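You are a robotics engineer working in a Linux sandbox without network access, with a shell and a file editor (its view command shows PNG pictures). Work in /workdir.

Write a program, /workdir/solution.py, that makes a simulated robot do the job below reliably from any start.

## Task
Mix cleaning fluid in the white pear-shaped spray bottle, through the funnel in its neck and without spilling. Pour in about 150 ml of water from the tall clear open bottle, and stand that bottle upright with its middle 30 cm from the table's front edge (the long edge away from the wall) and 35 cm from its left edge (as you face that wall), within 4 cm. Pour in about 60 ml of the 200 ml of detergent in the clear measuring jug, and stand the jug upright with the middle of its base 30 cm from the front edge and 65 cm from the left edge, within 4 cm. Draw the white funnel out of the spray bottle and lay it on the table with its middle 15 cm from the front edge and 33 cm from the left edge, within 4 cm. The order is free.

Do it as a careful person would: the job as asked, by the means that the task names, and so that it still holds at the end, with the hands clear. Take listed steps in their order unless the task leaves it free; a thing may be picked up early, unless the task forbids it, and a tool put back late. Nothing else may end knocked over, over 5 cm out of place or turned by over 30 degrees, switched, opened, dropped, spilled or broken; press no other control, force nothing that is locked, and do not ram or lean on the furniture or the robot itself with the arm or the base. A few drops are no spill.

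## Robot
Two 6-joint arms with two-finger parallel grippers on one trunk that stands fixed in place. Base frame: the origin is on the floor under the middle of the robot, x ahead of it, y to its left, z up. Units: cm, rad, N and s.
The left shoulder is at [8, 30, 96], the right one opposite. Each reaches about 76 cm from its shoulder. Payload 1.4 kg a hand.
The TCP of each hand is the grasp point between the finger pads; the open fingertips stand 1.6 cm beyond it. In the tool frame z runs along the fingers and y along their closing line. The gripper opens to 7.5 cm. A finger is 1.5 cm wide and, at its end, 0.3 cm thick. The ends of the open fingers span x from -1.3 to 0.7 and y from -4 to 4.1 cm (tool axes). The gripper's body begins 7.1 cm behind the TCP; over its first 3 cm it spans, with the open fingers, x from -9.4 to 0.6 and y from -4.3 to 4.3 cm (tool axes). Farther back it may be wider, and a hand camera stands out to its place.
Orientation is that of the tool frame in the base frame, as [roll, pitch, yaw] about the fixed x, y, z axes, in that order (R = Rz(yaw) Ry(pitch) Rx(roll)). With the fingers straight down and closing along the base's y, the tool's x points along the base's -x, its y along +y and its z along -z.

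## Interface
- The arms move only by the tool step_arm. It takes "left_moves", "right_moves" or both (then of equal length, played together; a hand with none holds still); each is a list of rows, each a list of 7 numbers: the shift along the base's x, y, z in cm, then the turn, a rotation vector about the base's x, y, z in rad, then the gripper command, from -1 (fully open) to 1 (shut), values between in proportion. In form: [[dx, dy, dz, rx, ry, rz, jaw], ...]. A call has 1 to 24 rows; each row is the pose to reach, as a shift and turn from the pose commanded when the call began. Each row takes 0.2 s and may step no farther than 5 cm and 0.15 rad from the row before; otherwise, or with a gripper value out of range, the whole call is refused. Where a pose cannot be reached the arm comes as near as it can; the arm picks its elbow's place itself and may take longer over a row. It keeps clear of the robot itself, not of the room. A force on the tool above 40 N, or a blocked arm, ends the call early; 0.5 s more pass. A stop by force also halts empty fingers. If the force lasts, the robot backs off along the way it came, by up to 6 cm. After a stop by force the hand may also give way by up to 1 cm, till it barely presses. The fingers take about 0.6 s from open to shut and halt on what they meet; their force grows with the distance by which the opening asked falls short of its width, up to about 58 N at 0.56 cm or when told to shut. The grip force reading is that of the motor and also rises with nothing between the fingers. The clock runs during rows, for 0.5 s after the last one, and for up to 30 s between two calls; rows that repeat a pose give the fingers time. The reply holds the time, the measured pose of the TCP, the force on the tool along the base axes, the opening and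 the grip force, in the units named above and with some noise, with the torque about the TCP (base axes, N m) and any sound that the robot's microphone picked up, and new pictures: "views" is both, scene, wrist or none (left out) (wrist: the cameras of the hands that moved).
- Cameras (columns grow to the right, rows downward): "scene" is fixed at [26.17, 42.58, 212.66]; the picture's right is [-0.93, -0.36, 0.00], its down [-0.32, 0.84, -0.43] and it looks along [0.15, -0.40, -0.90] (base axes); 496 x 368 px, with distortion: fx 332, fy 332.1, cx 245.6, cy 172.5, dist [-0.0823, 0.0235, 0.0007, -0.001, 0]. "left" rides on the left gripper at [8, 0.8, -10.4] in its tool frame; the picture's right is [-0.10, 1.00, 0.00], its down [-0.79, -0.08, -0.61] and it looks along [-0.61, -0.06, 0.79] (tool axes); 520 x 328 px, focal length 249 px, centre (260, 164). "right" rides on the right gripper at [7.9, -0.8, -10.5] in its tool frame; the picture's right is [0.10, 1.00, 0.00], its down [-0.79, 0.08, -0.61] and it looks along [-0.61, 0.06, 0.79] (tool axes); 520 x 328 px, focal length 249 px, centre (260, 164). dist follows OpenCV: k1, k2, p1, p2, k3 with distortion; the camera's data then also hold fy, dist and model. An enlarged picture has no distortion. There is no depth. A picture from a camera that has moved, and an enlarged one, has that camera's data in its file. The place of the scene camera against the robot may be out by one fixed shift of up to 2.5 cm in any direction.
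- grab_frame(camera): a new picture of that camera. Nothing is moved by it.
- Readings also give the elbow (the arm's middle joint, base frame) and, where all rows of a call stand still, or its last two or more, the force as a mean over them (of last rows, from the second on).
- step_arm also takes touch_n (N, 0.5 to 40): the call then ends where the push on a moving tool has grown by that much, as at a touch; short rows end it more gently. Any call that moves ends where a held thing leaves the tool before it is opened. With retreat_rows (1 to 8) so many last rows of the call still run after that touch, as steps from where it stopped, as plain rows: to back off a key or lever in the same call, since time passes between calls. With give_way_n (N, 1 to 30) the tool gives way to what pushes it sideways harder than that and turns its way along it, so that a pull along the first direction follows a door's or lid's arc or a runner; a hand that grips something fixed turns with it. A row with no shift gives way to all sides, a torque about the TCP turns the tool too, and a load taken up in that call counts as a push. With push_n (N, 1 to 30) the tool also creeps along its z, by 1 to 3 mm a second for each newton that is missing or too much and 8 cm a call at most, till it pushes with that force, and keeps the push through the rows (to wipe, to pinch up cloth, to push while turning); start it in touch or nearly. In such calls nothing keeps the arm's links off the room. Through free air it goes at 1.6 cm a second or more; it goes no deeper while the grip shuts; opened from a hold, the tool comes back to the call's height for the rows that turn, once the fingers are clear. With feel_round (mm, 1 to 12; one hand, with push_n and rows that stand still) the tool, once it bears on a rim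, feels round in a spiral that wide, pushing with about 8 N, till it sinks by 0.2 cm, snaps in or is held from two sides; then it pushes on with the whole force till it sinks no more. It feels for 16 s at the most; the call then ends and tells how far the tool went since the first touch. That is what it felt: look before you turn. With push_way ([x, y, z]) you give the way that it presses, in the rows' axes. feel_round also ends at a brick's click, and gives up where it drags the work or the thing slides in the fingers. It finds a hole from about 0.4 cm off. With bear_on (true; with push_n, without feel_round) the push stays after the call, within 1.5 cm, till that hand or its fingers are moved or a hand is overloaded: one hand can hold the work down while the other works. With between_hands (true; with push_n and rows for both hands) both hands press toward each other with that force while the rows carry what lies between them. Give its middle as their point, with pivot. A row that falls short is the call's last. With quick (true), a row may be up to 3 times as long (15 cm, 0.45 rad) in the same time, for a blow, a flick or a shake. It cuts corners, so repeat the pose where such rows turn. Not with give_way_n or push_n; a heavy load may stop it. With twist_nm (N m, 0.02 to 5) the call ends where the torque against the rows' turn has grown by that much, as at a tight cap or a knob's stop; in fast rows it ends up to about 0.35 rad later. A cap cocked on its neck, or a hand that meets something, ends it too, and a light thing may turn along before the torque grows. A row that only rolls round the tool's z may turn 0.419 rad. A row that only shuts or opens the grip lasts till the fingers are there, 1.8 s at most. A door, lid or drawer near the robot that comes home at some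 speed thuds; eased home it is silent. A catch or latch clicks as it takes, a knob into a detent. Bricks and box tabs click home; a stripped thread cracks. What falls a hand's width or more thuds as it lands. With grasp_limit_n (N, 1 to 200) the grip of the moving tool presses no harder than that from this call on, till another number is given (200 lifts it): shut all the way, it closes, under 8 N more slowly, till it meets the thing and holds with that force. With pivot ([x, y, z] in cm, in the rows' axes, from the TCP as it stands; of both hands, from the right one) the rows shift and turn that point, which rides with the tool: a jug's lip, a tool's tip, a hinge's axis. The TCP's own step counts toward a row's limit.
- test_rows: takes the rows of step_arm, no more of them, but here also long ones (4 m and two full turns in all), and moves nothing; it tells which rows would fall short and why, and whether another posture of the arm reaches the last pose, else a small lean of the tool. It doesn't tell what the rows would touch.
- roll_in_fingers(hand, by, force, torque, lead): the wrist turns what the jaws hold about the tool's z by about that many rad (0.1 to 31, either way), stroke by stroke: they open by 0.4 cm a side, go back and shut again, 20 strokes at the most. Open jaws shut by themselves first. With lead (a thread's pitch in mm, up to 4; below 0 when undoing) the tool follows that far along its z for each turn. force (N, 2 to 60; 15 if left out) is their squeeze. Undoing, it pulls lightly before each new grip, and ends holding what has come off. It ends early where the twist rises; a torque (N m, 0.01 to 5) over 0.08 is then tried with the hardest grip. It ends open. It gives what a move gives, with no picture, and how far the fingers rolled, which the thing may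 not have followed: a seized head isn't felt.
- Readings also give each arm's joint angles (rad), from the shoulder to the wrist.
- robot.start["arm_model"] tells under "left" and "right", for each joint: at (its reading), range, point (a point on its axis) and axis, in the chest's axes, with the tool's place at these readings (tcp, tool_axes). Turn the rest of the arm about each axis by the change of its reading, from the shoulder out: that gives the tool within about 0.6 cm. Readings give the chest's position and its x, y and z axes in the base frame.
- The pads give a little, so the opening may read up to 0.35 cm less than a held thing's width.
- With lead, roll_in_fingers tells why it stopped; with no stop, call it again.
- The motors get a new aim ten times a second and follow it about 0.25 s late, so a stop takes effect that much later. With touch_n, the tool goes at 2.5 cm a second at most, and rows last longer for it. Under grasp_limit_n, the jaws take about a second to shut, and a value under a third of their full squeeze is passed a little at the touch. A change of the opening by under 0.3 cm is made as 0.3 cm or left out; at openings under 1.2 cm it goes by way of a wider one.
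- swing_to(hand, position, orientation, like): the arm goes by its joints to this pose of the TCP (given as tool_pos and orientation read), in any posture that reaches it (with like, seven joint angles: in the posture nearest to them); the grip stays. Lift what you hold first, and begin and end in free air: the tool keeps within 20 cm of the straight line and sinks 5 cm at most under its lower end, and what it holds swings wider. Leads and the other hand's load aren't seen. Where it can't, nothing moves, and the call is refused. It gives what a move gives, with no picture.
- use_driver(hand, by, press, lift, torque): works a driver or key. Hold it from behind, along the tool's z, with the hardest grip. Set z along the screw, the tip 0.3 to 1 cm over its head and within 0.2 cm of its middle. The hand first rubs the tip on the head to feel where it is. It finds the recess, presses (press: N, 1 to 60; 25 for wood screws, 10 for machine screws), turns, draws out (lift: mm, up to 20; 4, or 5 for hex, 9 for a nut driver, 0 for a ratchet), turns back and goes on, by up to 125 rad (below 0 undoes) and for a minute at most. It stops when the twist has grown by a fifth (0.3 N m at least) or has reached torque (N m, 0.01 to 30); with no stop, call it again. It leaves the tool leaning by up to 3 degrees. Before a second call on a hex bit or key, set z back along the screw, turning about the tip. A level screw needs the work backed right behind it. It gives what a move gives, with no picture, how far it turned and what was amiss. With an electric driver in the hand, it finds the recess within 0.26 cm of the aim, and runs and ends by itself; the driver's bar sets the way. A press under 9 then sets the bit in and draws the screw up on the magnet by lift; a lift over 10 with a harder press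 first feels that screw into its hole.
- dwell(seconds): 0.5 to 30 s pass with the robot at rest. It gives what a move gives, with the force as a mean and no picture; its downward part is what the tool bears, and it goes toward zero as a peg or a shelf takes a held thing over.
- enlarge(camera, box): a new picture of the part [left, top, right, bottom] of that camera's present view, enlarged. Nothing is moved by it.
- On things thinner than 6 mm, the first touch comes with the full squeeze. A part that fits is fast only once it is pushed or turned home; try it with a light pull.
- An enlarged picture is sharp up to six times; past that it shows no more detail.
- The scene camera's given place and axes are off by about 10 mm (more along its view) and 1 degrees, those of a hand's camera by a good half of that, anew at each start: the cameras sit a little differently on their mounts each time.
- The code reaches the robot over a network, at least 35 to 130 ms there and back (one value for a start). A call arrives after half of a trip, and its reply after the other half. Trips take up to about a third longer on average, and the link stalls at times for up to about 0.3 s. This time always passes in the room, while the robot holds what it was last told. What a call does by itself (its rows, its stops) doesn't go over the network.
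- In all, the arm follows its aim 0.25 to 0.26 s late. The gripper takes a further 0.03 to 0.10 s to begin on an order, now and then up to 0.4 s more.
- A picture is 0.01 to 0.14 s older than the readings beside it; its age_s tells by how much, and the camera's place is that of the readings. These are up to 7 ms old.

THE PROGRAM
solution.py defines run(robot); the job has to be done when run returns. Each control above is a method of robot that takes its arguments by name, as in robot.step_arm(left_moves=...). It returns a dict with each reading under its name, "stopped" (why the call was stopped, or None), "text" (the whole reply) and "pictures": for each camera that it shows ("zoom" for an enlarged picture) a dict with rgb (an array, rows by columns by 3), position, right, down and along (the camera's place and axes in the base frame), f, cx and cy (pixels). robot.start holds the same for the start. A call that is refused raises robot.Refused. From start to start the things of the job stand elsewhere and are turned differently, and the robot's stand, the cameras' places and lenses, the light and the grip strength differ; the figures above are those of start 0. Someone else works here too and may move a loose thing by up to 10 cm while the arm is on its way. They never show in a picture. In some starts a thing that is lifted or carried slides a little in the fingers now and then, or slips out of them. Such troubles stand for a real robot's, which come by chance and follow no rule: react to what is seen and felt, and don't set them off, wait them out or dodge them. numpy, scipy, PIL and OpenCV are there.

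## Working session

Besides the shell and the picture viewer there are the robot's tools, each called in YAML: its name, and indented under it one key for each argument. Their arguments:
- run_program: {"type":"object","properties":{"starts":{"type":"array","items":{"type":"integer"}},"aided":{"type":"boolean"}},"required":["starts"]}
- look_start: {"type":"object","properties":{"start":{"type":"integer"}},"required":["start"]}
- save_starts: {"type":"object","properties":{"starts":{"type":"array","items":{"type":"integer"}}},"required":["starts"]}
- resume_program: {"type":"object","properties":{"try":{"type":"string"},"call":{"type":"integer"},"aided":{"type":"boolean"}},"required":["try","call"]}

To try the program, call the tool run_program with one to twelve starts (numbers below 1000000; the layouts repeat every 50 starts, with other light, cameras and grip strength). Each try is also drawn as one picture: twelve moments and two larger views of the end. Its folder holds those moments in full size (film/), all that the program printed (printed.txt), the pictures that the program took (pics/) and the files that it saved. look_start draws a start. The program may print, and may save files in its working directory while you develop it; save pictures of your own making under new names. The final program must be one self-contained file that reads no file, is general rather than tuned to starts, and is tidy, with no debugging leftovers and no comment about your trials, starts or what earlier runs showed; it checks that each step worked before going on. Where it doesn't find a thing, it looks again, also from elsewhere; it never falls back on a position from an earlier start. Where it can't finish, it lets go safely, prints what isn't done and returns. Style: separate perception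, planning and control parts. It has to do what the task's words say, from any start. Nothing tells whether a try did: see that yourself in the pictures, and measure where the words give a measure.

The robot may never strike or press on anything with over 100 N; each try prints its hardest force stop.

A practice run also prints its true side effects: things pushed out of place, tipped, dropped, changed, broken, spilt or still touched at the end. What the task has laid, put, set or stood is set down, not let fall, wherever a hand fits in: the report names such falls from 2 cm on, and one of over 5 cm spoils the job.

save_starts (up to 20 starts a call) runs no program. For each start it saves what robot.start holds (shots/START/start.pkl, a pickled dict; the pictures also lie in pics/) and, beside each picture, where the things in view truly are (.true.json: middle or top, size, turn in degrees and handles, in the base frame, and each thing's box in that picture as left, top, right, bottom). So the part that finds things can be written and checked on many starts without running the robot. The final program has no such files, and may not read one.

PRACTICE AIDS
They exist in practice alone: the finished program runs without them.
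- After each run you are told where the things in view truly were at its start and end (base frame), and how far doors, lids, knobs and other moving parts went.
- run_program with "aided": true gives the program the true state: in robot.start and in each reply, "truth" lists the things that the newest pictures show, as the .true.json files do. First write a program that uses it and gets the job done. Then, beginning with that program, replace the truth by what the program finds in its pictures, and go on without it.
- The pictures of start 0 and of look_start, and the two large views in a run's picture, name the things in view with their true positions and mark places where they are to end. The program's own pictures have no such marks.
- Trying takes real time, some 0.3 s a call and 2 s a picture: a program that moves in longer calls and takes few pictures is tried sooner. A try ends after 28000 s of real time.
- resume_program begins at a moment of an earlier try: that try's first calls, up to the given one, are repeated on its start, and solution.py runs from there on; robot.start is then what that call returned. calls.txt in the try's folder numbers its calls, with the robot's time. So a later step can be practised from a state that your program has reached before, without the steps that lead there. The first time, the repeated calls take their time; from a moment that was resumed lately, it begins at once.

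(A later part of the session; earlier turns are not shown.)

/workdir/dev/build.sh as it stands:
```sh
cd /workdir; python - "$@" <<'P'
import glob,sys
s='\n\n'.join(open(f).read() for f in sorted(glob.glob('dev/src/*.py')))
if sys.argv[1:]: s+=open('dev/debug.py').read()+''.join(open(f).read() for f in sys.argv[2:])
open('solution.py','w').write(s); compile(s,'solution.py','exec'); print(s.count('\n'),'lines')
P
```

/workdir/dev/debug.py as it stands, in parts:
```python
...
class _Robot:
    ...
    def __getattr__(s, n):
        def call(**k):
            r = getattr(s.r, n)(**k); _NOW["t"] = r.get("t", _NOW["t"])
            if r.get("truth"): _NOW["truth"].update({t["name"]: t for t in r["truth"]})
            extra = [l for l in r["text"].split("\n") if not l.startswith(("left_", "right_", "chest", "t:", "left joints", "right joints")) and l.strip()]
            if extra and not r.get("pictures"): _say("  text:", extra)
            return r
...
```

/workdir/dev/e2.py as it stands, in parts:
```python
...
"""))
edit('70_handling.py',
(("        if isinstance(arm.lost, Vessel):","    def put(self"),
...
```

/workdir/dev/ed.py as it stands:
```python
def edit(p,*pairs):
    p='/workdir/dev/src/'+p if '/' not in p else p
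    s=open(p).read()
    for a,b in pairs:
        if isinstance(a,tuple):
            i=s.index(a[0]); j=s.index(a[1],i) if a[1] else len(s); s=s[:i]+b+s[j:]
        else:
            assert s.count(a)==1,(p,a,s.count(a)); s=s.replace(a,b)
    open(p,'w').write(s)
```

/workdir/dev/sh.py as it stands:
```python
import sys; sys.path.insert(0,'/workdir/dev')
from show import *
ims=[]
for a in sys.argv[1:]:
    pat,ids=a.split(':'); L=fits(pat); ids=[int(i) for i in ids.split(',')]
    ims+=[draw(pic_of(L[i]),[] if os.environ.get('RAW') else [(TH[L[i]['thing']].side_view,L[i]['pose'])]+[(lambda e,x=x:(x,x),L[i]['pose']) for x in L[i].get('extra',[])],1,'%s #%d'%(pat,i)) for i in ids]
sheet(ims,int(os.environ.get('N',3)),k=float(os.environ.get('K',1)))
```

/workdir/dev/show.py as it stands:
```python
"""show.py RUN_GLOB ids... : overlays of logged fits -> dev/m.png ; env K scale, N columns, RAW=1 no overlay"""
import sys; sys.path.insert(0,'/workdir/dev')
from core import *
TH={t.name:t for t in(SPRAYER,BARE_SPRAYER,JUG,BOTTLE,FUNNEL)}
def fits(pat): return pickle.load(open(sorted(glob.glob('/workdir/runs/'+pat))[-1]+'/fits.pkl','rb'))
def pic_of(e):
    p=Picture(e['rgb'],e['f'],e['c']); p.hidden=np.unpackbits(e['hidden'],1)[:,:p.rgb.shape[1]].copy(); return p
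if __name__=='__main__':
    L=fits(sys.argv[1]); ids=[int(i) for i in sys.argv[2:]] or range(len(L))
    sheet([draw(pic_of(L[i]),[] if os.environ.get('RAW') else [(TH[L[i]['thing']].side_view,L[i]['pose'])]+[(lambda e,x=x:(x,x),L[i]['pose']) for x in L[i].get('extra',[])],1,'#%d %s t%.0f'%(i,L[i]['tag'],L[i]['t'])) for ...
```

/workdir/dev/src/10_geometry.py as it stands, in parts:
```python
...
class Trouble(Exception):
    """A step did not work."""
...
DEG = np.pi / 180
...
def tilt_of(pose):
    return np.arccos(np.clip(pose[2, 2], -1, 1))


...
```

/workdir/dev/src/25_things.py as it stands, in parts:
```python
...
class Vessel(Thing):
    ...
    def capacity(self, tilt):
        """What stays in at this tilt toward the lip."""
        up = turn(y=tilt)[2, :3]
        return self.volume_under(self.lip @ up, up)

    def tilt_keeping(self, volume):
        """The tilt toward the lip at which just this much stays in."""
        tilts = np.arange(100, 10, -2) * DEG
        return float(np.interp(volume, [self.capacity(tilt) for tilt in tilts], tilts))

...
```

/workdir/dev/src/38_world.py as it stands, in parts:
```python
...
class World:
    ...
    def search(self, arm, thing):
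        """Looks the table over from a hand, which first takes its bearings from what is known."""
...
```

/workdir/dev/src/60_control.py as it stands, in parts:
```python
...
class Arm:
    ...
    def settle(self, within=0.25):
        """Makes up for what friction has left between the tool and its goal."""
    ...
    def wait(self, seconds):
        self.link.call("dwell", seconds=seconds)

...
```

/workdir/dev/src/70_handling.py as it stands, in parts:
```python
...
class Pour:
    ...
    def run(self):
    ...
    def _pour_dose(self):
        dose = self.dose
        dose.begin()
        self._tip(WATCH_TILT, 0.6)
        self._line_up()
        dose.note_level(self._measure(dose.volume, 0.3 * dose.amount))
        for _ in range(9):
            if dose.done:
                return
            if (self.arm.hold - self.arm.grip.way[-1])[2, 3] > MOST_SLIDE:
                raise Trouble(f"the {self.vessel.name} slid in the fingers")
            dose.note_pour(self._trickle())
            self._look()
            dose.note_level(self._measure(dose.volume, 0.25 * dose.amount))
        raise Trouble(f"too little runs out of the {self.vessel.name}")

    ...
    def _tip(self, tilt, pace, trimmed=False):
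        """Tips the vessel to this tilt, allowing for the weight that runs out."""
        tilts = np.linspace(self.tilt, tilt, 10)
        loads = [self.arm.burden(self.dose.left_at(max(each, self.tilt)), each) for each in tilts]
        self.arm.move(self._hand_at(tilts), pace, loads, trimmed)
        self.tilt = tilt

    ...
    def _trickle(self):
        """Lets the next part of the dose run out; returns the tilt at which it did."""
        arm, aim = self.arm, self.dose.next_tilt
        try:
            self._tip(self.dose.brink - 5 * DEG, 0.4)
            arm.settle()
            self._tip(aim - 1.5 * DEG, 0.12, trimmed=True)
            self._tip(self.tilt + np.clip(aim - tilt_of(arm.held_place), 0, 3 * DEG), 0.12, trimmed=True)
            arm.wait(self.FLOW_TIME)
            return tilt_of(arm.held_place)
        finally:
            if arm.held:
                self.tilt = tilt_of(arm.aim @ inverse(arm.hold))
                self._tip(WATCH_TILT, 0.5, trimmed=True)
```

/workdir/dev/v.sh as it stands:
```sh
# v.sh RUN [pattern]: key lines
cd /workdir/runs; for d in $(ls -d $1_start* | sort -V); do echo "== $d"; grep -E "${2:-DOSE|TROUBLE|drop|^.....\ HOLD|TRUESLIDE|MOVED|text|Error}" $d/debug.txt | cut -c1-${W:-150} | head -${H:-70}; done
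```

View /workdir/dev/m.png

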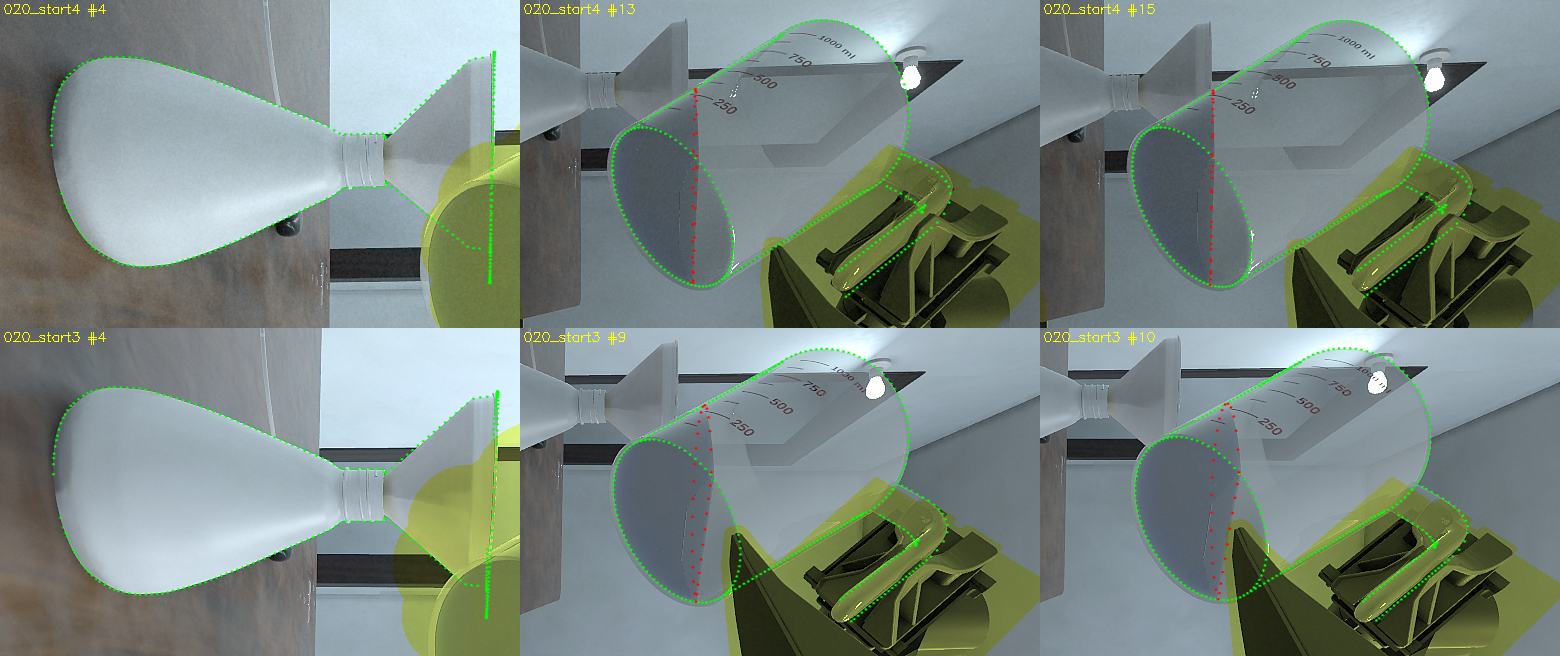

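```bash
cd /workdir/dev && cat > src/55_dose.py <<'EOF'
class Dose:
    """How much is to be poured from a vessel, and how far to tip it for the next part of that.

    A small dose is poured in dips: so briefly that only a share of what stands over the lip runs out.
    """

    def __init__(self, vessel, name, amount, usual_fill):
        self.vessel, self.name, self.amount = vessel, name, amount
        self.in_dips = amount < 100
        self.share = 0.36 if self.in_dips else 1.0
        self.volume = usual_fill    # what the vessel holds now
        self.fill = None            # what it was first seen to hold
        self.lag = 0.0              # how much farther it has to be tipped than its shape says
        self.flowed = False
        self.last_pour = None       # the tilt of a pour that is not yet measured, and the volume before it

    @property
    def poured(self):
        return 0.0 if self.fill is None else self.fill - self.volume

    @property
    def kept(self):
        """What is to stay in the vessel."""
        return self.volume + self.poured - self.amount

    @property
    def done(self):
        return self.poured > 0.94 * self.amount

    @property
    def brink(self):
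        """The tilt at which it begins to run."""
        return self._tilt_for(self.volume, 0) + self.lag

    @property
    def next_tilt(self):
        missing = self.amount - self.poured
        part = missing * (0.4 if not self.flowed else 0.65 if missing > 0.25 * self.amount else 0.9)
        return self._tilt_for(self.volume, min(part, 18 if self.in_dips else 70)) + self.lag

    def _tilt_for(self, volume, part):
        """The tilt at which, by the vessel's shape, a pour takes this part from this volume."""
        return self.vessel.tilt_keeping(volume - part / self.share)

    def left_at(self, tilt):
        """What is reckoned to be left after a pour at this tilt."""
        return self.volume - self.share * max(self.volume - self.vessel.capacity(max(tilt - self.lag, 0)), 0)

    def begin(self):
        """Forgets what was learnt with another grip or stance."""
        self.lag, self.flowed, self.last_pour = -1 * DEG, False, None

    def note_pour(self, tilt):
        self.last_pour, self.volume = (tilt, self.volume), self.left_at(tilt)

    def note_level(self, volume):
        """Takes a measured volume, and learns from it how the last pour went."""
        if self.last_pour:
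            tilt, before = self.last_pour
            lag, ran = tilt - self._tilt_for(before, max(before - volume, 0)), before - volume > 0.05 * self.amount
            if abs(lag) > 7 * DEG or volume > before + 0.25 * self.amount:
                raise Trouble(f"the level in the {self.vessel.name} does not go with how far it was tipped")
            self.lag, self.flowed = lag if ran else max(lag, self.lag), self.flowed or ran
        self.volume, self.last_pour = volume, None
        if self.fill is None:
            self.fill = volume
EOF
cat > e4.py <<'EOF'
from ed import edit
edit('70_handling.py',
(("            self._tip(self.dose.brink - 5 * DEG, 0.4)","            return tilt_of(arm.held_place)"),
'''            self._tip(min(self.dose.brink - 5 * DEG, aim - 10 * DEG), 0.5)
            arm.settle()
            if self.dose.in_dips:
                self._tip(aim, 0.3, trimmed=True)
            else:
                self._tip(aim - 1.5 * DEG, 0.15, trimmed=True)
                self._tip(self.tilt + np.clip(aim - tilt_of(arm.held_place), 0, 3 * DEG), 0.12, trimmed=True)
                arm.wait(self.FLOW_TIME)
'''),
("for _ in range(9):","for _ in range(12):"))
EOF
python e4.py; bash build.sh dev; sed -i 's/\^\.\.\.\.\.\\ HOLD/^..... HOLD/' v.sh
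```

```text
2163 lines
```

run_program:
  starts: [1,10,11,12,13,14,15,16]
  aided: true

```text
start 1: the program ran to its end; ended at 354 s after 291 calls; force stops 0; side effects: none; picture: runs/021_start1/film.png
truly, at the start (base frame, cm): water bottle middle [53.9, 24.0, 103.4], turned 62.0 degrees; spray bottle middle [55.0, -1.5, 100.2], turned 12.0 degrees; brown table top [74.5, -15.0, 92.0], turned -90.0 degrees; measuring jug middle [56.3, -32.2, 99.2], turned 80.0 degrees; funnel middle [54.1, -1.7, 109.4], turned 12.0 degrees; spray head middle [65.3, -42.0, 93.5], turned to -0.0 degrees (shut 0.0, open 360.0)
truly, at the end (base frame, cm): water bottle middle [64.6, 9.6, 103.4], turned 34.0 degrees; spray bottle middle [55.4, -1.4, 100.2], turned 14.0 degrees; brown table top [74.5, -15.0, 92.0], turned -90.0 degrees; measuring jug middle [63.9, -19.4, 99.2], turned 112.0 degrees; funnel middle [51.4, 10.3, 94.5], turned -44.0 degrees; spray head middle [65.3, -42.0, 93.5], turned to -0.0 degrees (shut 0.0, open 360.0); spray head collar middle [68.1, -39.6, 93.8], turned 130.0 degrees; spray nozzle middle [67.7, -46.2, 93.0], turned to 90.0 degrees (shut 0.0, open 180.0)
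truly, parts that move: spray head turns from 0 (shut) to 360 (open) degrees: -0 at the start, -0 to -0 on the way, -0 at the end; spray nozzle turns from 0 (shut) to 180 (open) degrees: 90 at the start, 90 to 90 on the way, 90 at the end; dip tube turns from 0 (shut) to 60 (open) degrees: 0 at the start, 0 to 0 on the way, 0 at the end; spray head trigger turns from 0 (shut) to 20 (open) degrees: -0 at the start, -0 to -0 on the way, -0 at the end; dip tube turns from 0 (shut) to 60 (open) degrees: -0 at the start, -0 to -0 on the way, -0 at the end; dip tube turns from 0 (shut) to 60 (open) degrees: -0.4 at the start, -0.4 to -0.4 on the way, -0.4 at the end
Poured about 159 ml of water.
Poured about 60 ml of detergent.
All done.

start 10: the program ran to its end; ended at 402 s after 366 calls; force stops 0; side effects: none; picture: runs/021_start10/film.png
truly, at the start (base frame, cm): water bottle middle [48.4, 23.6, 103.4], turned -21.0 degrees; spray bottle middle [50.0, 1.0, 100.2], turned -90.0 degrees; brown table top [69.5, -10.0, 92.0], turned -90.0 degrees; measuring jug middle [42.9, -17.2, 99.2], turned 175.0 degrees; funnel middle [50.0, 1.9, 109.4], turned -90.0 degrees; spray head middle [60.3, -37.0, 93.5], turned to -0.0 degrees (shut 0.0, open 360.0); spray nozzle middle [62.7, -41.2, 93.0], turned to 90.0 degrees (shut 0.0, open 180.0); spray head collar middle [63.1, -34.6, 93.8], turned 130.0 degrees; spray head trigger middle [64.6, -38.3, 93.4], turned to -0.0 degrees (shut 0.0, open 20.0)
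truly, at the end (base frame, cm): water bottle middle [58.9, 14.6, 103.4], turned -49.0 degrees; spray bottle middle [50.0, 1.0, 100.2], turned -90.0 degrees; brown table top [69.5, -10.0, 92.0], turned -90.0 degrees; measuring jug middle [56.9, -17.8, 99.2], turned -145.0 degrees; funnel middle [44.3, 16.1, 94.2], turned -94.0 degrees; spray head middle [60.3, -37.0, 93.5], turned to -0.0 degrees (shut 0.0, open 360.0); spray head collar middle [63.1, -34.6, 93.8], turned 130.0 degrees; spray nozzle middle [62.7, -41.2, 93.0], turned to 90.0 degrees (shut 0.0, open 180.0); spray head trigger middle [64.6, -38.3, 93.4], turned to -0.0 degrees (shut 0.0, open 20.0)
truly, parts that move: spray head turns from 0 (shut) to 360 (open) degrees: -0 at the start, -0 to -0 on the way, -0 at the end; spray nozzle turns from 0 (shut) to 180 (open) degrees: 90 at the start, 90 to 90 on the way, 90 at the end; spray head trigger turns from 0 (shut) to 20 (open) degrees: -0 at the start, -0 to -0 on the way, -0 at the end; dip tube turns from 0 (shut) to 60 (open) degrees: -0 at the start, -0 to -0 on the way, -0 at the end
Trying again, as the water bottle slid in the fingers.
Trying again, as the level in the water bottle does not show.
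Trying again, as the water bottle has moved.
Poured about 156 ml of water.
Poured about 57 ml of detergent.
All done.

start 11: the program ran to its end; ended at 407 s after 366 calls; force stops 0; side effects: none; picture: runs/021_start11/film.png
truly, at the start (base frame, cm): water bottle middle [55.4, 1.9, 103.4], turned -161.0 degrees; spray bottle middle [56.5, -21.8, 100.2], turned -2.0 degrees; brown table top [74.5, -35.0, 92.0], turned -90.0 degrees; measuring jug middle [48.8, -40.2, 99.2], turned 8.0 degrees; funnel middle [55.6, -21.8, 109.4], turned -2.0 degrees
truly, at the end (base frame, cm): water bottle middle [63.7, -10.3, 103.4], turned 148.0 degrees; spray bottle middle [56.7, -21.8, 100.2], turned -7.0 degrees; brown table top [74.5, -35.0, 92.0], turned -90.0 degrees; measuring jug middle [64.1, -42.7, 99.2], turned -67.0 degrees; funnel middle [49.5, -8.8, 94.2], turned 24.0 degrees
truly, parts that move: spray head turns from 0 (shut) to 360 (open) degrees: -0 at the start, -0 to -0 on the way, -0 at the end; spray head trigger turns from 0 (shut) to 20 (open) degrees: -0 at the start, -0 to -0 on the way, -0 at the end; spray nozzle turns from 0 (shut) to 180 (open) degrees: 90 at the start, 90 to 90 on the way, 90 at the end; dip tube turns from 0 (shut) to 60 (open) degrees: -0 at the start, -0 to -0 on the way, -0 at the end
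Poured about 147 ml of water.
Poured about 62 ml of detergent.
All done.

start 12: the program ran to its end; ended at 326 s after 283 calls; force stops 0; side effects: none; picture: runs/021_start12/film.png
truly, at the start (base frame, cm): water bottle middle [54.9, 25.0, 103.4], turned 102.0 degrees; spray bottle middle [54.2, -1.9, 100.2], turned -169.0 degrees; brown table top [74.5, -15.0, 92.0], turned -90.0 degrees; measuring jug middle [56.8, -20.6, 99.2], turned 7.0 degrees; funnel middle [55.1, -1.7, 109.4], turned -169.0 degrees; spray head middle [65.3, -42.0, 93.5], turned to -0.0 degrees (shut 0.0, open 360.0); spray nozzle middle [67.7, -46.2, 93.0], turned to 90.0 degrees (shut 0.0, open 180.0)
truly, at the end (base frame, cm): water bottle middle [64.5, 9.4, 103.4], turned 75.0 degrees; spray bottle middle [54.7, -1.9, 100.2], turned -174.0 degrees; brown table top [74.5, -15.0, 92.0], turned -90.0 degrees; measuring jug middle [64.8, -21.8, 99.2], turned -48.0 degrees; funnel middle [49.8, 10.6, 94.2], turned -105.0 degrees; spray head middle [65.3, -42.0, 93.5], turned to -0.0 degrees (shut 0.0, open 360.0); spray head collar middle [68.1, -39.6, 93.8], turned 130.0 degrees; spray nozzle middle [67.7, -46.2, 93.0], turned to 90.0 degrees (shut 0.0, open 180.0)
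truly, parts that move: spray head turns from 0 (shut) to 360 (open) degrees: -0 at the start, -0 to -0 on the way, -0 at the end; spray nozzle turns from 0 (shut) to 180 (open) degrees: 90 at the start, 90 to 90 on the way, 90 at the end; spray head trigger turns from 0 (shut) to 20 (open) degrees: -0 at the start, -0 to -0 on the way, -0 at the end; dip tube turns from 0 (shut) to 60 (open) degrees: -0.4 at the start, -0.4 to -0.4 on the way, -0.4 at the end; dip tube turns from 0 (shut) to 60 (open) degrees: -0 at the start, -0 to -0 on the way, -0 at the end; dip tube turns from 0 (shut) to 60 (open) degrees: -0.6 at the start, -0.6 to -0.6 on the way, -0.6 at the end
Poured about 151 ml of water.
Poured about 64 ml of detergent.
All done.

start 13: the program ran to its end; ended at 529 s after 399 calls; force stops 0; side effects: none; picture: runs/021_start13/film.png
truly, at the start (base frame, cm): water bottle middle [52.7, 8.6, 103.4], turned -132.0 degrees; spray bottle middle [55.0, -4.0, 100.2], turned -90.0 degrees; brown table top [74.5, -15.0, 92.0], turned -90.0 degrees; measuring jug middle [56.0, -26.4, 99.2], turned 98.0 degrees; funnel middle [55.0, -3.1, 109.4], turned -90.0 degrees; spray head middle [65.3, -42.0, 93.5], turned to -0.0 degrees (shut 0.0, open 360.0)
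truly, at the end (base frame, cm): water bottle middle [64.5, 9.9, 103.4], turned -127.0 degrees; spray bottle middle [55.0, -4.0, 100.2], turned -90.0 degrees; brown table top [74.5, -15.0, 92.0], turned -90.0 degrees; measuring jug middle [59.8, -23.4, 99.2], turned 106.0 degrees; funnel middle [55.0, -3.0, 109.4], turned -90.0 degrees; spray head middle [65.3, -42.0, 93.5], turned to -0.0 degrees (shut 0.0, open 360.0); spray head collar middle [68.1, -39.6, 93.8], turned 130.0 degrees; spray nozzle middle [67.7, -46.2, 93.0], turned to 90.0 degrees (shut 0.0, open 180.0); spray head trigger middle [69.6, -43.3, 93.4], turned to -0.0 degrees (shut 0.0, open 20.0)
truly, parts that move: spray head turns from 0 (shut) to 360 (open) degrees: -0 at the start, -0 to -0 on the way, -0 at the end; spray head trigger turns from 0 (shut) to 20 (open) degrees: -0 at the start, -0 to -0 on the way, -0 at the end; spray nozzle turns from 0 (shut) to 180 (open) degrees: 90 at the start, 90 to 90 on the way, 90 at the end; dip tube turns from 0 (shut) to 60 (open) degrees: -0 at the start, -0.6 to -0 on the way, -0 at the end; dip tube turns from 0 (shut) to 60 (open) degrees: -0 at the start, -0 to -0 on the way, -0 at the end; dip tube turns from 0 (shut) to 60 (open) degrees: 0 at the start, 0 to 0 on the way, 0 at the end; dip tube turns from 0 (shut) to 60 (open) degrees: -0.6 at the start, -0.6 to -0.6 on the way, -0.6 at the end; dip tube turns from 0 (shut) to 60 (open) degrees: -0.4 at the start, -0.4 to -0.4 on the way, -0.4 at the end
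Trying again, as the right arm stopped: stopped in row 8 (right hand): the arm was blocked; the commanded pose is now the measured one.
Trying again, as the right arm stopped: stopped in row 8 (right hand): the arm was blocked; the commanded pose is now the measured one.
Trying again, as the right arm stopped: stopped in row 9 (right hand): the arm was blocked; the commanded pose is now the measured one.
Trying again, as the right arm stopped: stopped in row 1 (right hand): the arm was blocked; the commanded pose is now the measured one.
Trying again, as the right arm stopped: stopped in row 1 (right hand): the arm was blocked; the commanded pose is now the measured one.
Giving up, as the measuring jug could not be dealt with.
Poured about 160 ml of water.
Poured about 54 ml of detergent.
Not done: pouring the detergent, putting the measuring jug in its place, putting the funnel in its place.

start 14: the program ran to its end; ended at 306 s after 269 calls; force stops 0; side effects: none; picture: runs/021_start14/film.png
truly, at the start (base frame, cm): water bottle middle [53.6, 26.5, 103.4], turned -89.0 degrees; spray bottle middle [52.6, 1.1, 100.2], turned -3.0 degrees; brown table top [69.5, -10.0, 92.0], turned -90.0 degrees; measuring jug middle [49.7, -23.5, 99.2], turned -173.0 degrees; funnel middle [51.7, 1.2, 109.4], turned -3.0 degrees; spray head middle [60.3, -37.0, 93.5], turned to -0.0 degrees (shut 0.0, open 360.0); spray nozzle middle [62.7, -41.2, 93.0], turned to 90.0 degrees (shut 0.0, open 180.0); spray head collar middle [63.1, -34.6, 93.8], turned 130.0 degrees; spray head trigger middle [64.6, -38.3, 93.4], turned to -0.0 degrees (shut 0.0, open 20.0)
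truly, at the end (base frame, cm): water bottle middle [58.4, 14.9, 103.4], turned -103.0 degrees; spray bottle middle [53.2, 1.0, 100.2], turned -9.0 degrees; brown table top [69.5, -10.0, 92.0], turned -90.0 degrees; measuring jug middle [57.8, -17.2, 99.2], turned -142.0 degrees; funnel middle [44.7, 17.1, 94.2], turned 56.0 degrees; spray head middle [60.3, -37.0, 93.5], turned to -0.0 degrees (shut 0.0, open 360.0); spray head collar middle [63.1, -34.6, 93.8], turned 130.0 degrees; spray head trigger middle [64.6, -38.3, 93.4], turned to -0.0 degrees (shut 0.0, open 20.0)
truly, parts that move: spray head turns from 0 (shut) to 360 (open) degrees: -0 at the start, -0 to -0 on the way, -0 at the end; spray nozzle turns from 0 (shut) to 180 (open) degrees: 90 at the start, 90 to 90 on the way, 90 at the end; spray head trigger turns from 0 (shut) to 20 (open) degrees: -0 at the start, -0 to -0 on the way, -0 at the end; dip tube turns from 0 (shut) to 60 (open) degrees: -0 at the start, -0 to -0 on the way, -0 at the end; dip tube turns from 0 (shut) to 60 (open) degrees: -0.4 at the start, -0.4 to -0.4 on the way, -0.4 at the end; dip tube turns from 0 (shut) to 60 (open) degrees: -0 at the start, -0.6 to -0 on the way, -0.6 at the end; dip tube turns from 0 (shut) to 60 (open) degrees: -0.6 at the start, -0.6 to -0.6 on the way, -0.6 at the end; dip tube turns from 0 (shut) to 60 (open) degrees: -0 at the start, -0 to -0 on the way, -0 at the end
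Poured about 152 ml of water.
Poured about 57 ml of detergent.
All done.

start 15: the program ran to its end; ended at 366 s after 305 calls; force stops 0; side effects: none; picture: runs/021_start15/film.png
truly, at the start (base frame, cm): water bottle middle [56.1, -3.0, 103.4], turned 89.0 degrees; spray bottle middle [55.0, -14.0, 100.2], turned -90.0 degrees; brown table top [74.5, -25.0, 92.0], turned -90.0 degrees; measuring jug middle [47.8, -44.2, 99.2], turned -84.0 degrees; funnel middle [55.0, -13.1, 109.4], turned -90.0 degrees; spray head middle [65.3, -52.0, 93.5], turned to -0.0 degrees (shut 0.0, open 360.0)
truly, at the end (base frame, cm): water bottle middle [64.3, 0.5, 103.4], turned 99.0 degrees; spray bottle middle [54.9, -14.1, 100.2], turned -91.0 degrees; brown table top [74.5, -25.0, 92.0], turned -90.0 degrees; measuring jug middle [64.5, -32.8, 99.2], turned -89.0 degrees; funnel middle [49.1, 0.5, 94.1], turned 37.0 degrees; spray head middle [65.3, -52.0, 93.5], turned to -0.0 degrees (shut 0.0, open 360.0); spray head collar middle [68.1, -49.6, 93.8], turned 130.0 degrees
truly, parts that move: spray head turns from 0 (shut) to 360 (open) degrees: -0 at the start, -0 to -0 on the way, -0 at the end; spray head trigger turns from 0 (shut) to 20 (open) degrees: -0 at the start, -0 to -0 on the way, -0 at the end; spray nozzle turns from 0 (shut) to 180 (open) degrees: 90 at the start, 90 to 90 on the way, 90 at the end; dip tube turns from 0 (shut) to 60 (open) degrees: -0.4 at the start, -0.4 to -0.4 on the way, -0.4 at the end
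Trying again, as the spray bottle with the funnel is not where it was.
Poured about 155 ml of water.
Poured about 58 ml of detergent.
All done.

start 16: the program ran to its end; ended at 346 s after 312 calls; force stops 0; side effects: none; picture: runs/021_start16/film.png
truly, at the start (base frame, cm): water bottle middle [51.7, 11.4, 103.4], turned 51.0 degrees; spray bottle middle [52.7, -0.5, 100.2], turned 4.0 degrees; brown table top [74.5, -15.0, 92.0], turned -90.0 degrees; measuring jug middle [57.0, -21.9, 99.2], turned -5.0 degrees; funnel middle [51.8, -0.6, 109.4], turned 4.0 degrees; spray head middle [65.3, -42.0, 93.5], turned to -0.0 degrees (shut 0.0, open 360.0)
truly, at the end (base frame, cm): water bottle middle [64.3, 9.9, 103.4], turned 41.0 degrees; spray bottle middle [53.1, -0.6, 100.2], turned 8.0 degrees; brown table top [74.5, -15.0, 92.0], turned -90.0 degrees; measuring jug middle [64.9, -21.5, 99.2], turned -75.0 degrees; funnel middle [49.2, 12.5, 94.1], turned -70.0 degrees; spray head middle [65.3, -42.0, 93.5], turned to -0.0 degrees (shut 0.0, open 360.0); spray head collar middle [68.1, -39.6, 93.8], turned 130.0 degrees
truly, parts that move: spray head turns from 0 (shut) to 360 (open) degrees: -0 at the start, -0 to -0 on the way, -0 at the end; spray head trigger turns from 0 (shut) to 20 (open) degrees: -0 at the start, -0 to -0 on the way, -0 at the end; spray nozzle turns from 0 (shut) to 180 (open) degrees: 90 at the start, 90 to 90 on the way, 90 at the end; dip tube turns from 0 (shut) to 60 (open) degrees: -0.6 at the start, -0.6 to -0.6 on the way, -0.6 at the end
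Poured about 159 ml of water.
Poured about 58 ml of detergent.
All done.
```

```bash
cd /workdir; cat > dev/s.py <<'EOF'
import sys,glob,re
for d in sorted(glob.glob(f'/workdir/runs/{sys.argv[1]}_start*'),key=lambda s:int(s.split('start')[-1])):
    L=open(d+'/debug.txt').read().split('\n'); dose=[]; odd=[]; q={}
    for l in L:
        if m:=re.search(r'DOSE fill (\d+)\.\d c0(\S+)',l): dose.append(f'| F{m[1]}({m[2]})')
        elif m:=re.search(r'DOSE aimed.* c(\S+) poured (\S+)\.\d lag (\S+)',l): dose.append(f'{m[2]}[{m[3]}]'+(f'({m[1]})' if float(m[1])<0.72 else ''))
        elif re.search(r'TROUBLE|^ *\S+ HOLD|TRUESLIDE|text|Error|failed fit',l) or (m:=re.search(r'drop (\S+)',l)) and abs(float(m[1]))>1.2: odd.append(l[:130])
        if m:=re.search(r'(sight \w+|watch|held) (\w) #(\d+) q(\S+?)/',l):
            k=m[1][0]+m[2]; q[k]=min(q.get(k,(9,)),(float(m[4]),m[3]))
    print('==',d.split('/')[-1],' '.join(f'{k}{v[0]:.2f}#{v[1]}' for k,v in q.items() if v[0]<0.6)); print(' '.join(dose))
    for l in odd[:int(sys.argv[2]) if sys.argv[2:] else 8]: print(l)
EOF
python dev/s.py 021
```

```text
== 021_start1 sS0.58#45
| F265(.91) 38[0.3] 102[0.9] 136[1.0] 158[0.5] | F201(.97) 14[-0.8] 33[-0.9] 48[-0.4] 60[-0.7]
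== 021_start10 sS0.55#54 wW0.42#20 sJ0.52#29
| F261(.91) 54[-0.4] | F209(.83) 9[0.6] 23[1.2] 43[0.8] 51[1.1] 57[1.5] | F106(.97)
 27.6   TRUESLIDE W [ 3.9 -0.1  0.9] 5.56 5.74 tilt 1.5/1 err [-0.2 -0.   4. ]
 27.6 drop 4.2 foot believed 96.0 true [92.0, 115.0] #3
 27.6 HOLD [0.  0.1 4.2] [0. 0. 0.] tilt 1.5/1 err [-0.2 -0.  -0.2]
 34.7 TROUBLE the water bottle slid in the fingers
108.5 HOLD [0.  1.4 0.5] [0. 0. 0.] tilt 43.7/46 err [-0.   0.3 -0.1]
147.8 TROUBLE the level in the water bottle does not show
150.8 TROUBLE the level in the water bottle does not show
154.2 TROUBLE the level in the water bottle does not show
== 021_start11 sJ0.56#36
| F262(.92) 42[-0.5] 107[-0.5] 105[0.6] 122[0.7] 147[0.5] | F205(.98) 37[-5.3] 45[-4.7] 50[-3.1] 54[-2.4] 55[-2.2] 62[-2.9]
218.0 TROUBLE the spray bottle with the funnel has moved
265.0   text: ["right hand out of reach, approached as far as the arm can: row 1 (row 1: the arm can't take that pose from this po
265.8 TROUBLE the right arm stopped: out of reach
362.6 HOLD [-0.1 -0.2  2.7] [0. 0. 0.] tilt 4.7/8 err [ 0.3  0.7 -0.9]
== 021_start12 sJ0.59#27
| F260(.84) 30[0.4] 108[0.3] 150[-0.2] | F199(.98) 23[-2.0] 49[-3.3] 63[-4.3]
276.2 HOLD [-0.  -0.2  2.2] [0. 0. 0.] tilt 4.2/7 err [ 0.2  0.5 -0.8]
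== 021_start13 
| F263(.90) 63[-1.3] 127[-1.3] 160[-1.7] | F206(.70) | F205(.70) | F162(.72) | F157(.74)
214.0   text: ['stops so far: 1', 'stopped in row 8 (right hand): the arm was blocked; the commanded pose is now the measured one'
214.9   text: ['stops so far: 1']
214.9 TROUBLE the right arm stopped: stopped in row 8 (right hand): the arm was blocked; the commanded pose is now the measured on
217.3   text: ['stops so far: 1']
220.8   text: ['stops so far: 1']
224.8   text: ['stops so far: 1']
228.5   text: ['stops so far: 1']
232.2   text: ['stops so far: 1']
== 021_start14 sS0.56#44 sJ0.52#27
| F266(.91) 10[1.6] 95[1.0] 152[-0.2] | F203(.81) 6[0.8] 24[0.8] 41[0.8] 52[0.7] 56[1.2]
== 021_start15 sS0.57#48
| F263(.88) 22[1.1] 102[0.8] 127[0.8] 155[0.6] | F207(.97) 21[-1.8] 39[-1.7] 47[-1.4] 58[-1.1]
315.4 TROUBLE the spray bottle with the funnel is not where it was
== 021_start16 sJ0.50#33
| F255(.91) 28[0.5] 105[0.3] 137[0.5] 159[0.1] | F203(.98) 12[-0.0] 33[-0.5] 49[-0.1] 57[0.2]
```

```bash
cd /workdir; sed -i 's/"t:", "left joints"/"t:", "stops so", "left joints"/' dev/debug.py; awk '$1>160 && $1<345' runs/021_start13/debug.txt | grep -v "stops so far: .'\]" | cut -c1-150 | head -40
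```

```text
168.3 let go left [ 63.9  11.7 104. ] az-20 pitch9 miss [ 0.2 -0.1  0.3] [-0.4 -1.1 -0.2] trim [ 0.3  0.1 -0.8] [ 0.1  0.2 -0.2] [92.0, 115.0]
170.4    sprang [-0.  -0.1  0.1] [-0.1 -0.  -0.2]
176.2   scene: W q0.61 [ 30.64 -35.06] yaw -109 MOVED [ 0.6 -0.1  0. ] [0. 0. 0.] #24
176.2 plan handle the measuring jug right cost 2.2 [ 53.9 -16.2 100.7] az8 pitch19
179.4 sight right J #25 q0.70/0.70/0.07 surprise 2.10 bias [-0.1  2.3 -1.8] [-4.6  4.5 -1.6]
183.6 sight right J #26 q0.72/0.72/0.67 surprise 0.51 bias [ 0.   1.9 -2. ] [-5.4  3.8 -1.1]
186.5 sight right J #27 q0.73/0.73/0.71 surprise 0.31 bias [-0.2  1.8 -2.1] [-6.   4.6 -0.5]
191.9 shut right J 0.99 [ 54.3 -16.2 100.6] az6 pitch20 off [ 0.1  0.1 -0.1] [-0.1 -0.8  0.1]
194.7 drop 0.1 foot believed 94.9 true [94.1, 109.3] #28
202.2 stance [-56.   6.] eye [ 14.  28. 119.]
210.1 sight left S #29 q0.77/0.80/0.22 surprise 1.09 bias [-1.3  2.  -0.1] [-2.6  1.5  0.9]
210.1 watch J #30 q0.68/0.71/0.07 in tool [ 0.8 -0.3  1.3] [-0.1  0.2 -3. ] tilt 44.6/43 err [-1.2 -0.9  0.5]
210.1 GAUGE J #30 206.9 c0.70 expected 200
210.1 DOSE fill 206.9 c0.70
214.0   text: ['stops so far: 1', 'stopped in row 8 (right hand): the arm was blocked; the commanded pose is now the measured one']
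214.9 TROUBLE the right arm stopped: stopped in row 8 (right hand): the arm was blocked; the commanded pose is now the measured one
239.2 let go right [ 53.8 -16.2 100.9] az10 pitch18 miss [0.1 0.1 0.5] [-0.2 -1.5  0.5] trim [-0.1 -0.1 -0.9] [-0.4  1.   0.1] [91.9, 107.0]
240.4    sprang [-0.   0.  -0.2] [-0.2  0.4  0. ]
246.6   scene: J q0.90 [ 22.85 -72.  ] yaw -81 MOVED [0.6 0.6 0. ] [ 0.   0.  -1.4] #31
246.6 plan handle the measuring jug right cost 2.4 [ 54.4 -15.5 100.7] az8 pitch19
251.2 sight right J #32 q0.66/0.66/0.65 surprise 0.21 bias [-0.3  1.9 -2.1] [-6.   4.2  0.1]
254.4 sight right J #33 q0.71/0.71/0.68 surprise 0.24 bias [-0.4  1.8 -2.2] [-6.   4.9  0.7]
259.1 shut right J 0.97 [ 54.9 -15.6 100.7] az4 pitch19 off [ 0.1 -0.   0. ] [ 0.5 -0.7 -0.4]
262.0 drop 0.1 foot believed 94.9 true [94.2, 109.4] #34
269.5 stance [-56.   6.] eye [ 14.  28. 119.]
277.3 sight left S #35 q0.71/0.68/0.69 surprise 0.21 bias [-1.1  1.9  0. ] [-2.3  1.5  0.9]
277.3 watch J #36 q0.69/0.69/0.06 in tool [ 0.4 -0.7  1.2] [-0.4 -0.9 -2.7] tilt 44.7/43 err [-1.3 -0.8  0.5]
277.3 GAUGE J #36 205.3 c0.70 expected 207
277.3 DOSE fill 205.3 c0.70
284.3   text: ['stops so far: 2', 'stopped in row 8 (right hand): the arm was blocked; the commanded pose is now the measured one']
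285.1 TROUBLE the right arm stopped: stopped in row 8 (right hand): the arm was blocked; the commanded pose is now the measured one
310.0 let go right [ 54.4 -15.7 100.8] az9 pitch17 miss [0.2 0.1 0.4] [-0.5 -1.7  0.5] trim [-0.1 -0.2 -1.4] [-0.5  1.5  0.1] [91.9, 107.0]
311.2    sprang [-0.2 -0.1 -0.4] [ 0.3  1.2 -0.1]
317.5   scene: J q0.90 [ 23.61 -71.59] yaw -82 MOVED [0.8 0.4 0. ] [ 0.  0. -2.] #37
317.5 plan handle the measuring jug right cost 2.7 [ 55.3 -15.1 100.7] az7 pitch19
322.0 sight right J #38 q0.66/0.66/0.64 surprise 0.55 bias [-0.3  1.6 -2.1] [-5.8  3.5  1.1]
325.2 sight right J #39 q0.71/0.71/0.70 surprise 0.30 bias [-0.5  1.6 -2.2] [-6.1  4.4  1.8]
330.8 shut right J 0.97 [ 55.9 -15.2 100.8] az4 pitch19 off [0.2 0.1 0.1] [ 0.4 -0.7 -0.1]
333.6 drop 0.2 foot believed 95.0 true [94.4, 109.5] #40
341.1 stance [-56.   6.] eye [ 14.  28. 119.]
```

View /workdir/runs/021_start13/film.png

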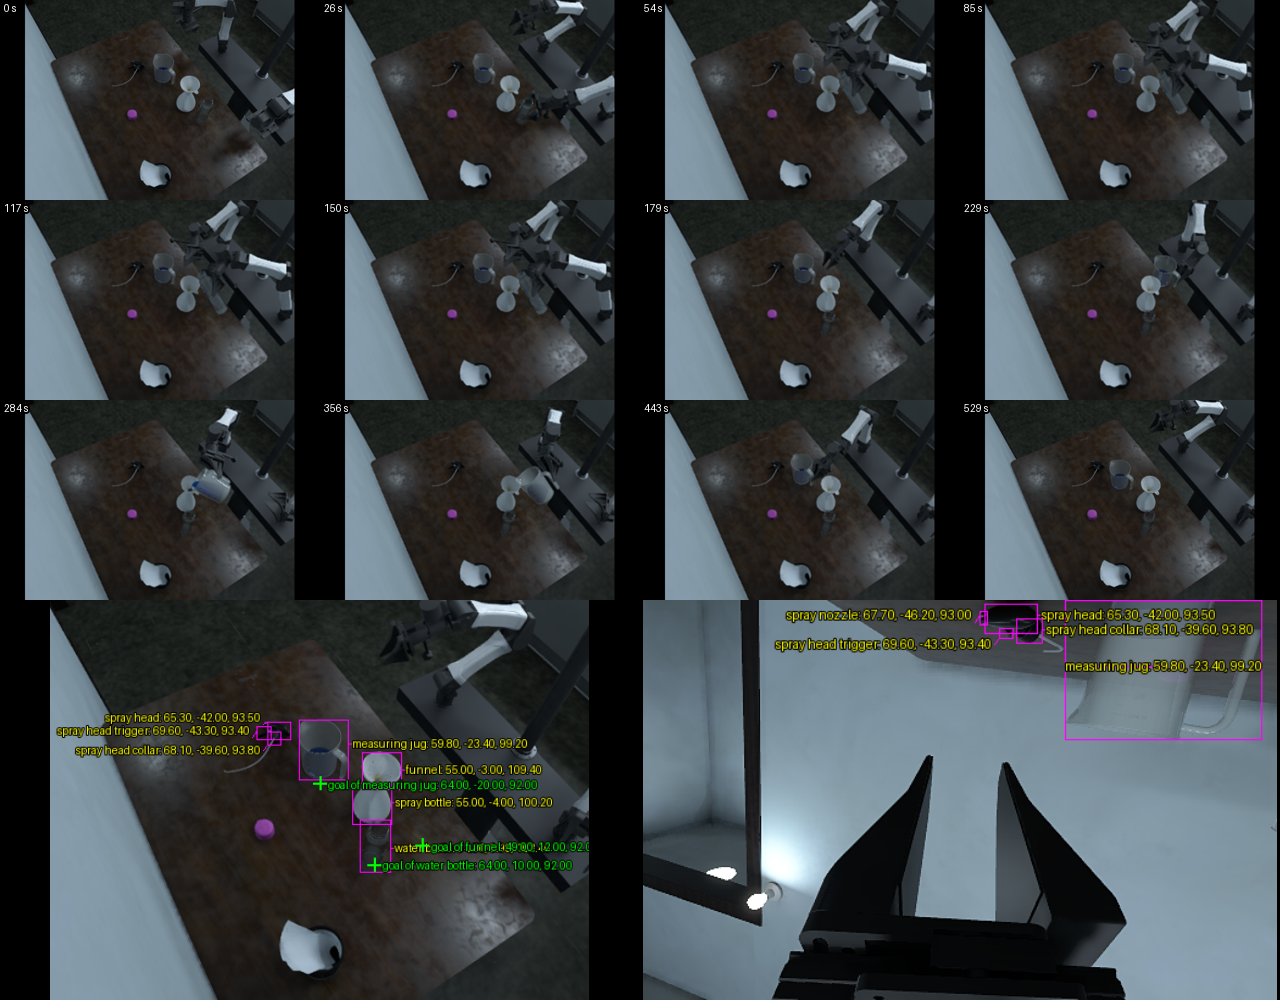

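```bash
cd /workdir; grep -E " (176\.[0-9]|21[0-4]\.[0-9]) s" runs/021_start13/calls.txt | tr '\n' ';'; echo; awk '$1>70 && $1<160' runs/021_start10/debug.txt | cut -c1-130 | head -30;  awk '$1>205 && $1<262' runs/021_start11/debug.txt | cut -c1-130 | head -22; awk '$1>300' runs/021_start15/debug.txt | cut -c1-130 | head -14
```

```text
138 176.2 s step_arm;139 176.4 s enlarge;140 176.5 s enlarge;172 210.1 s step_arm;173 210.2 s enlarge;174 210.4 s enlarge;175 210.6 s grab_frame;176 210.8 s enlarge;177 211.0 s grab_frame;178 211.2 s enlarge;179 214.0 s step_arm;180 214.9 s swing_to;
 73.8 GAUGE W #10 261.9 c0.91 expected 270
 77.5 watch W #12 q0.63/0.64/0.67 in tool [0.  0.2 0.1] [-0.1 -0.3  0.5] tilt 43.9/45 err [0.3 0.2 0. ]
 77.5 DOSE fill 261.9 c0.91
 96.8 watch W #14 q0.64/0.63/0.64 in tool [-0.1  0.1  0.1] [-0.1 -0.3  0.5] tilt 47.0/48 err [ 0.4  0.4 -0. ]
104.5 GAUGE W #15 206.3 c0.87 expected 195
108.5 watch W #17 q0.50/0.55/0.16 in tool [ 0.7  0.2 -1.3] [-0.2  1.8  1.1] tilt 43.7/46 err [1.4 0.2 0.1]
108.5 HOLD [0.  1.4 0.5] [0. 0. 0.] tilt 43.7/46 err [-0.   0.3 -0.1]
116.1 GAUGE W #18 207.0 c0.83 expected 195
120.1 watch W #20 q0.42/0.54/0.16 in tool [-0.1 -0.2 -0.9] [-0.4  2.2  2.2] tilt 44.3/47 err [ 0.3  0.4 -0.2]
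120.1 DOSE aimed 80.5 tilt 80.8/81 err [ 0.2  0.1 -0.4] left 207.0 c0.83 poured 54.9 lag -0.4
139.7 watch W #22 q0.46/0.48/0.14 in tool [-0.1 -0.2 -1. ] [-0.4  2.   1.7] tilt 45.8/49 err [ 0.4  0.6 -0.1]
147.8 GAUGE W #23 116.9 c0.53 expected 143
147.8 TROUBLE the level in the water bottle does not show
150.8 GAUGE W #24 105.0 c0.54 expected 143
150.8 TROUBLE the level in the water bottle does not show
154.2 GAUGE W #25 148.9 c0.50 expected 143
154.2 TROUBLE the level in the water bottle does not show
154.2 TROUBLE the level in the water bottle does not show
207.2 watch W #33 q0.73/0.71/0.72 in tool [ 0.1 -0.  -0.1] [-0.2 -1.2  0.9] tilt 44.3/44 err [ 2.4 -1.2  0.1]
207.2 DOSE aimed 86.3 tilt 86.1/86 err [ 1.9 -1.1  0.2] left 115.0 c0.94 poured 147.1 lag 0.5
218.0   scene: S q0.72 [ 22.49 -46.27] yaw 177 MOVED [-1.1  1.1  0. ] [0.  0.  0.2] #34
218.0 TROUBLE the spray bottle with the funnel has moved
225.3 let go right [ 65.5 -11.4 103.6] az-19 pitch10 miss [0.1 0.1 0.3] [ 0.3 -0.6  0. ] trim [ 0.1 -0.1 -0.6] [-0.4  0.3 -0.4] [9
226.5    sprang [ 0.  0. -0.] [0. 0. 0.]
232.5 plan handle the measuring jug right cost 4.7 [ 50.5 -46.5 105.2] az22 pitch35
236.1 sight right J #35 q0.59/0.59/0.15 surprise 2.71 bias [ 1.2  0.  -0.4] [-0.4 -1.6  1.3]
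239.4 sight right J #36 q0.56/0.56/0.51 surprise 1.15 bias [ 0.5 -0.4 -0.4] [-1.1 -0.7  1.4]
242.6 sight right J #37 q0.62/0.62/0.47 surprise 0.50 bias [-0.1 -1.7 -0.3] [ 3.3 -3.2  1.6]
244.6 sight right J #38 q0.60/0.60/0.10 surprise 0.43 bias [ 0.7 -0.5 -0.5] [-0.6 -0.7  1.3]
249.2 shut right J 0.69 [ 50.5 -46.2 105.3] az23 pitch34 off [-0.  -0.3  0.1] [-1.2  0.2  0.1]
252.1 drop -0.2 foot believed 95.6 true [94.7, 110.5] #39
300.2    sprang [-0.1 -0.  -0.5] [-0.2  0.7  0.1]
305.1   scene: J q0.87 [ 30.5 -66. ] yaw 90 MOVED [ 0.5 -1.   0. ] [0.  0.  0.5] #43
305.1 plan draw the funnel right cost 0.6 [ 57.5 -19.4 114.1] az0 pitch26
309.0 sight right S #44 q0.65/0.65/0.23 surprise 2.91 bias [ 2.4 -1.4 -1.2] [-0.1  2.1 -1.3]
312.6 sight right S #45 q0.60/0.60/0.40 surprise 0.62 bias [ 2.6 -0.9 -1.3] [ 0.1  3.3 -1.2]
315.4 TROUBLE the spray bottle with the funnel is not where it was
315.4 let go right [ 55.9 -20.  117.6] az0 pitch22 miss [ 0.1  0.1 -0. ] [ 0.1 -0.2  0.1] trim [-0.1 -0.1  0.4] [ 0.1 -1.  -0.1] N
317.2    sprang [ 0. -0. -0.] [-0. -0.  0.]
322.4 plan draw the funnel right cost 0.6 [ 57.4 -19.4 114.1] az0 pitch26
325.9 sight right S #47 q0.62/0.62/0.17 surprise 1.85 bias [ 3.4 -1.1 -1. ] [-1.4  6.6 -1.2]
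329.1 sight right S #48 q0.57/0.57/0.15 surprise 0.59 bias [ 3.  -0.8 -1.4] [-0.9  5.4 -1.2]
331.9 sight right S #49 q0.59/0.59/0.60 surprise 0.30 bias [ 2.9 -0.8 -1.5] [-0.4  5.  -1.1]
338.2 shut right F 0.42 [ 57.7 -19.1 114.6] az0 pitch26 off [ 0.2 -0.3  0.5] [-0.2 -0.6  0.2]
340.6 held F #50 q0.64/0.64/0.45 HOLD [-0.3  0.5 -0.1] [-2.5 -4.4  1.6] tilt 4.5/5 err [ 0.1  0.1 -0.1]
```

```bash
cd /workdir; N=3 K=1 python dev/sh.py 021_start10:14,20,22,18,23,24 021_start15:45,46,47 021_start11:34,37,38
```

```text
(no output)
```

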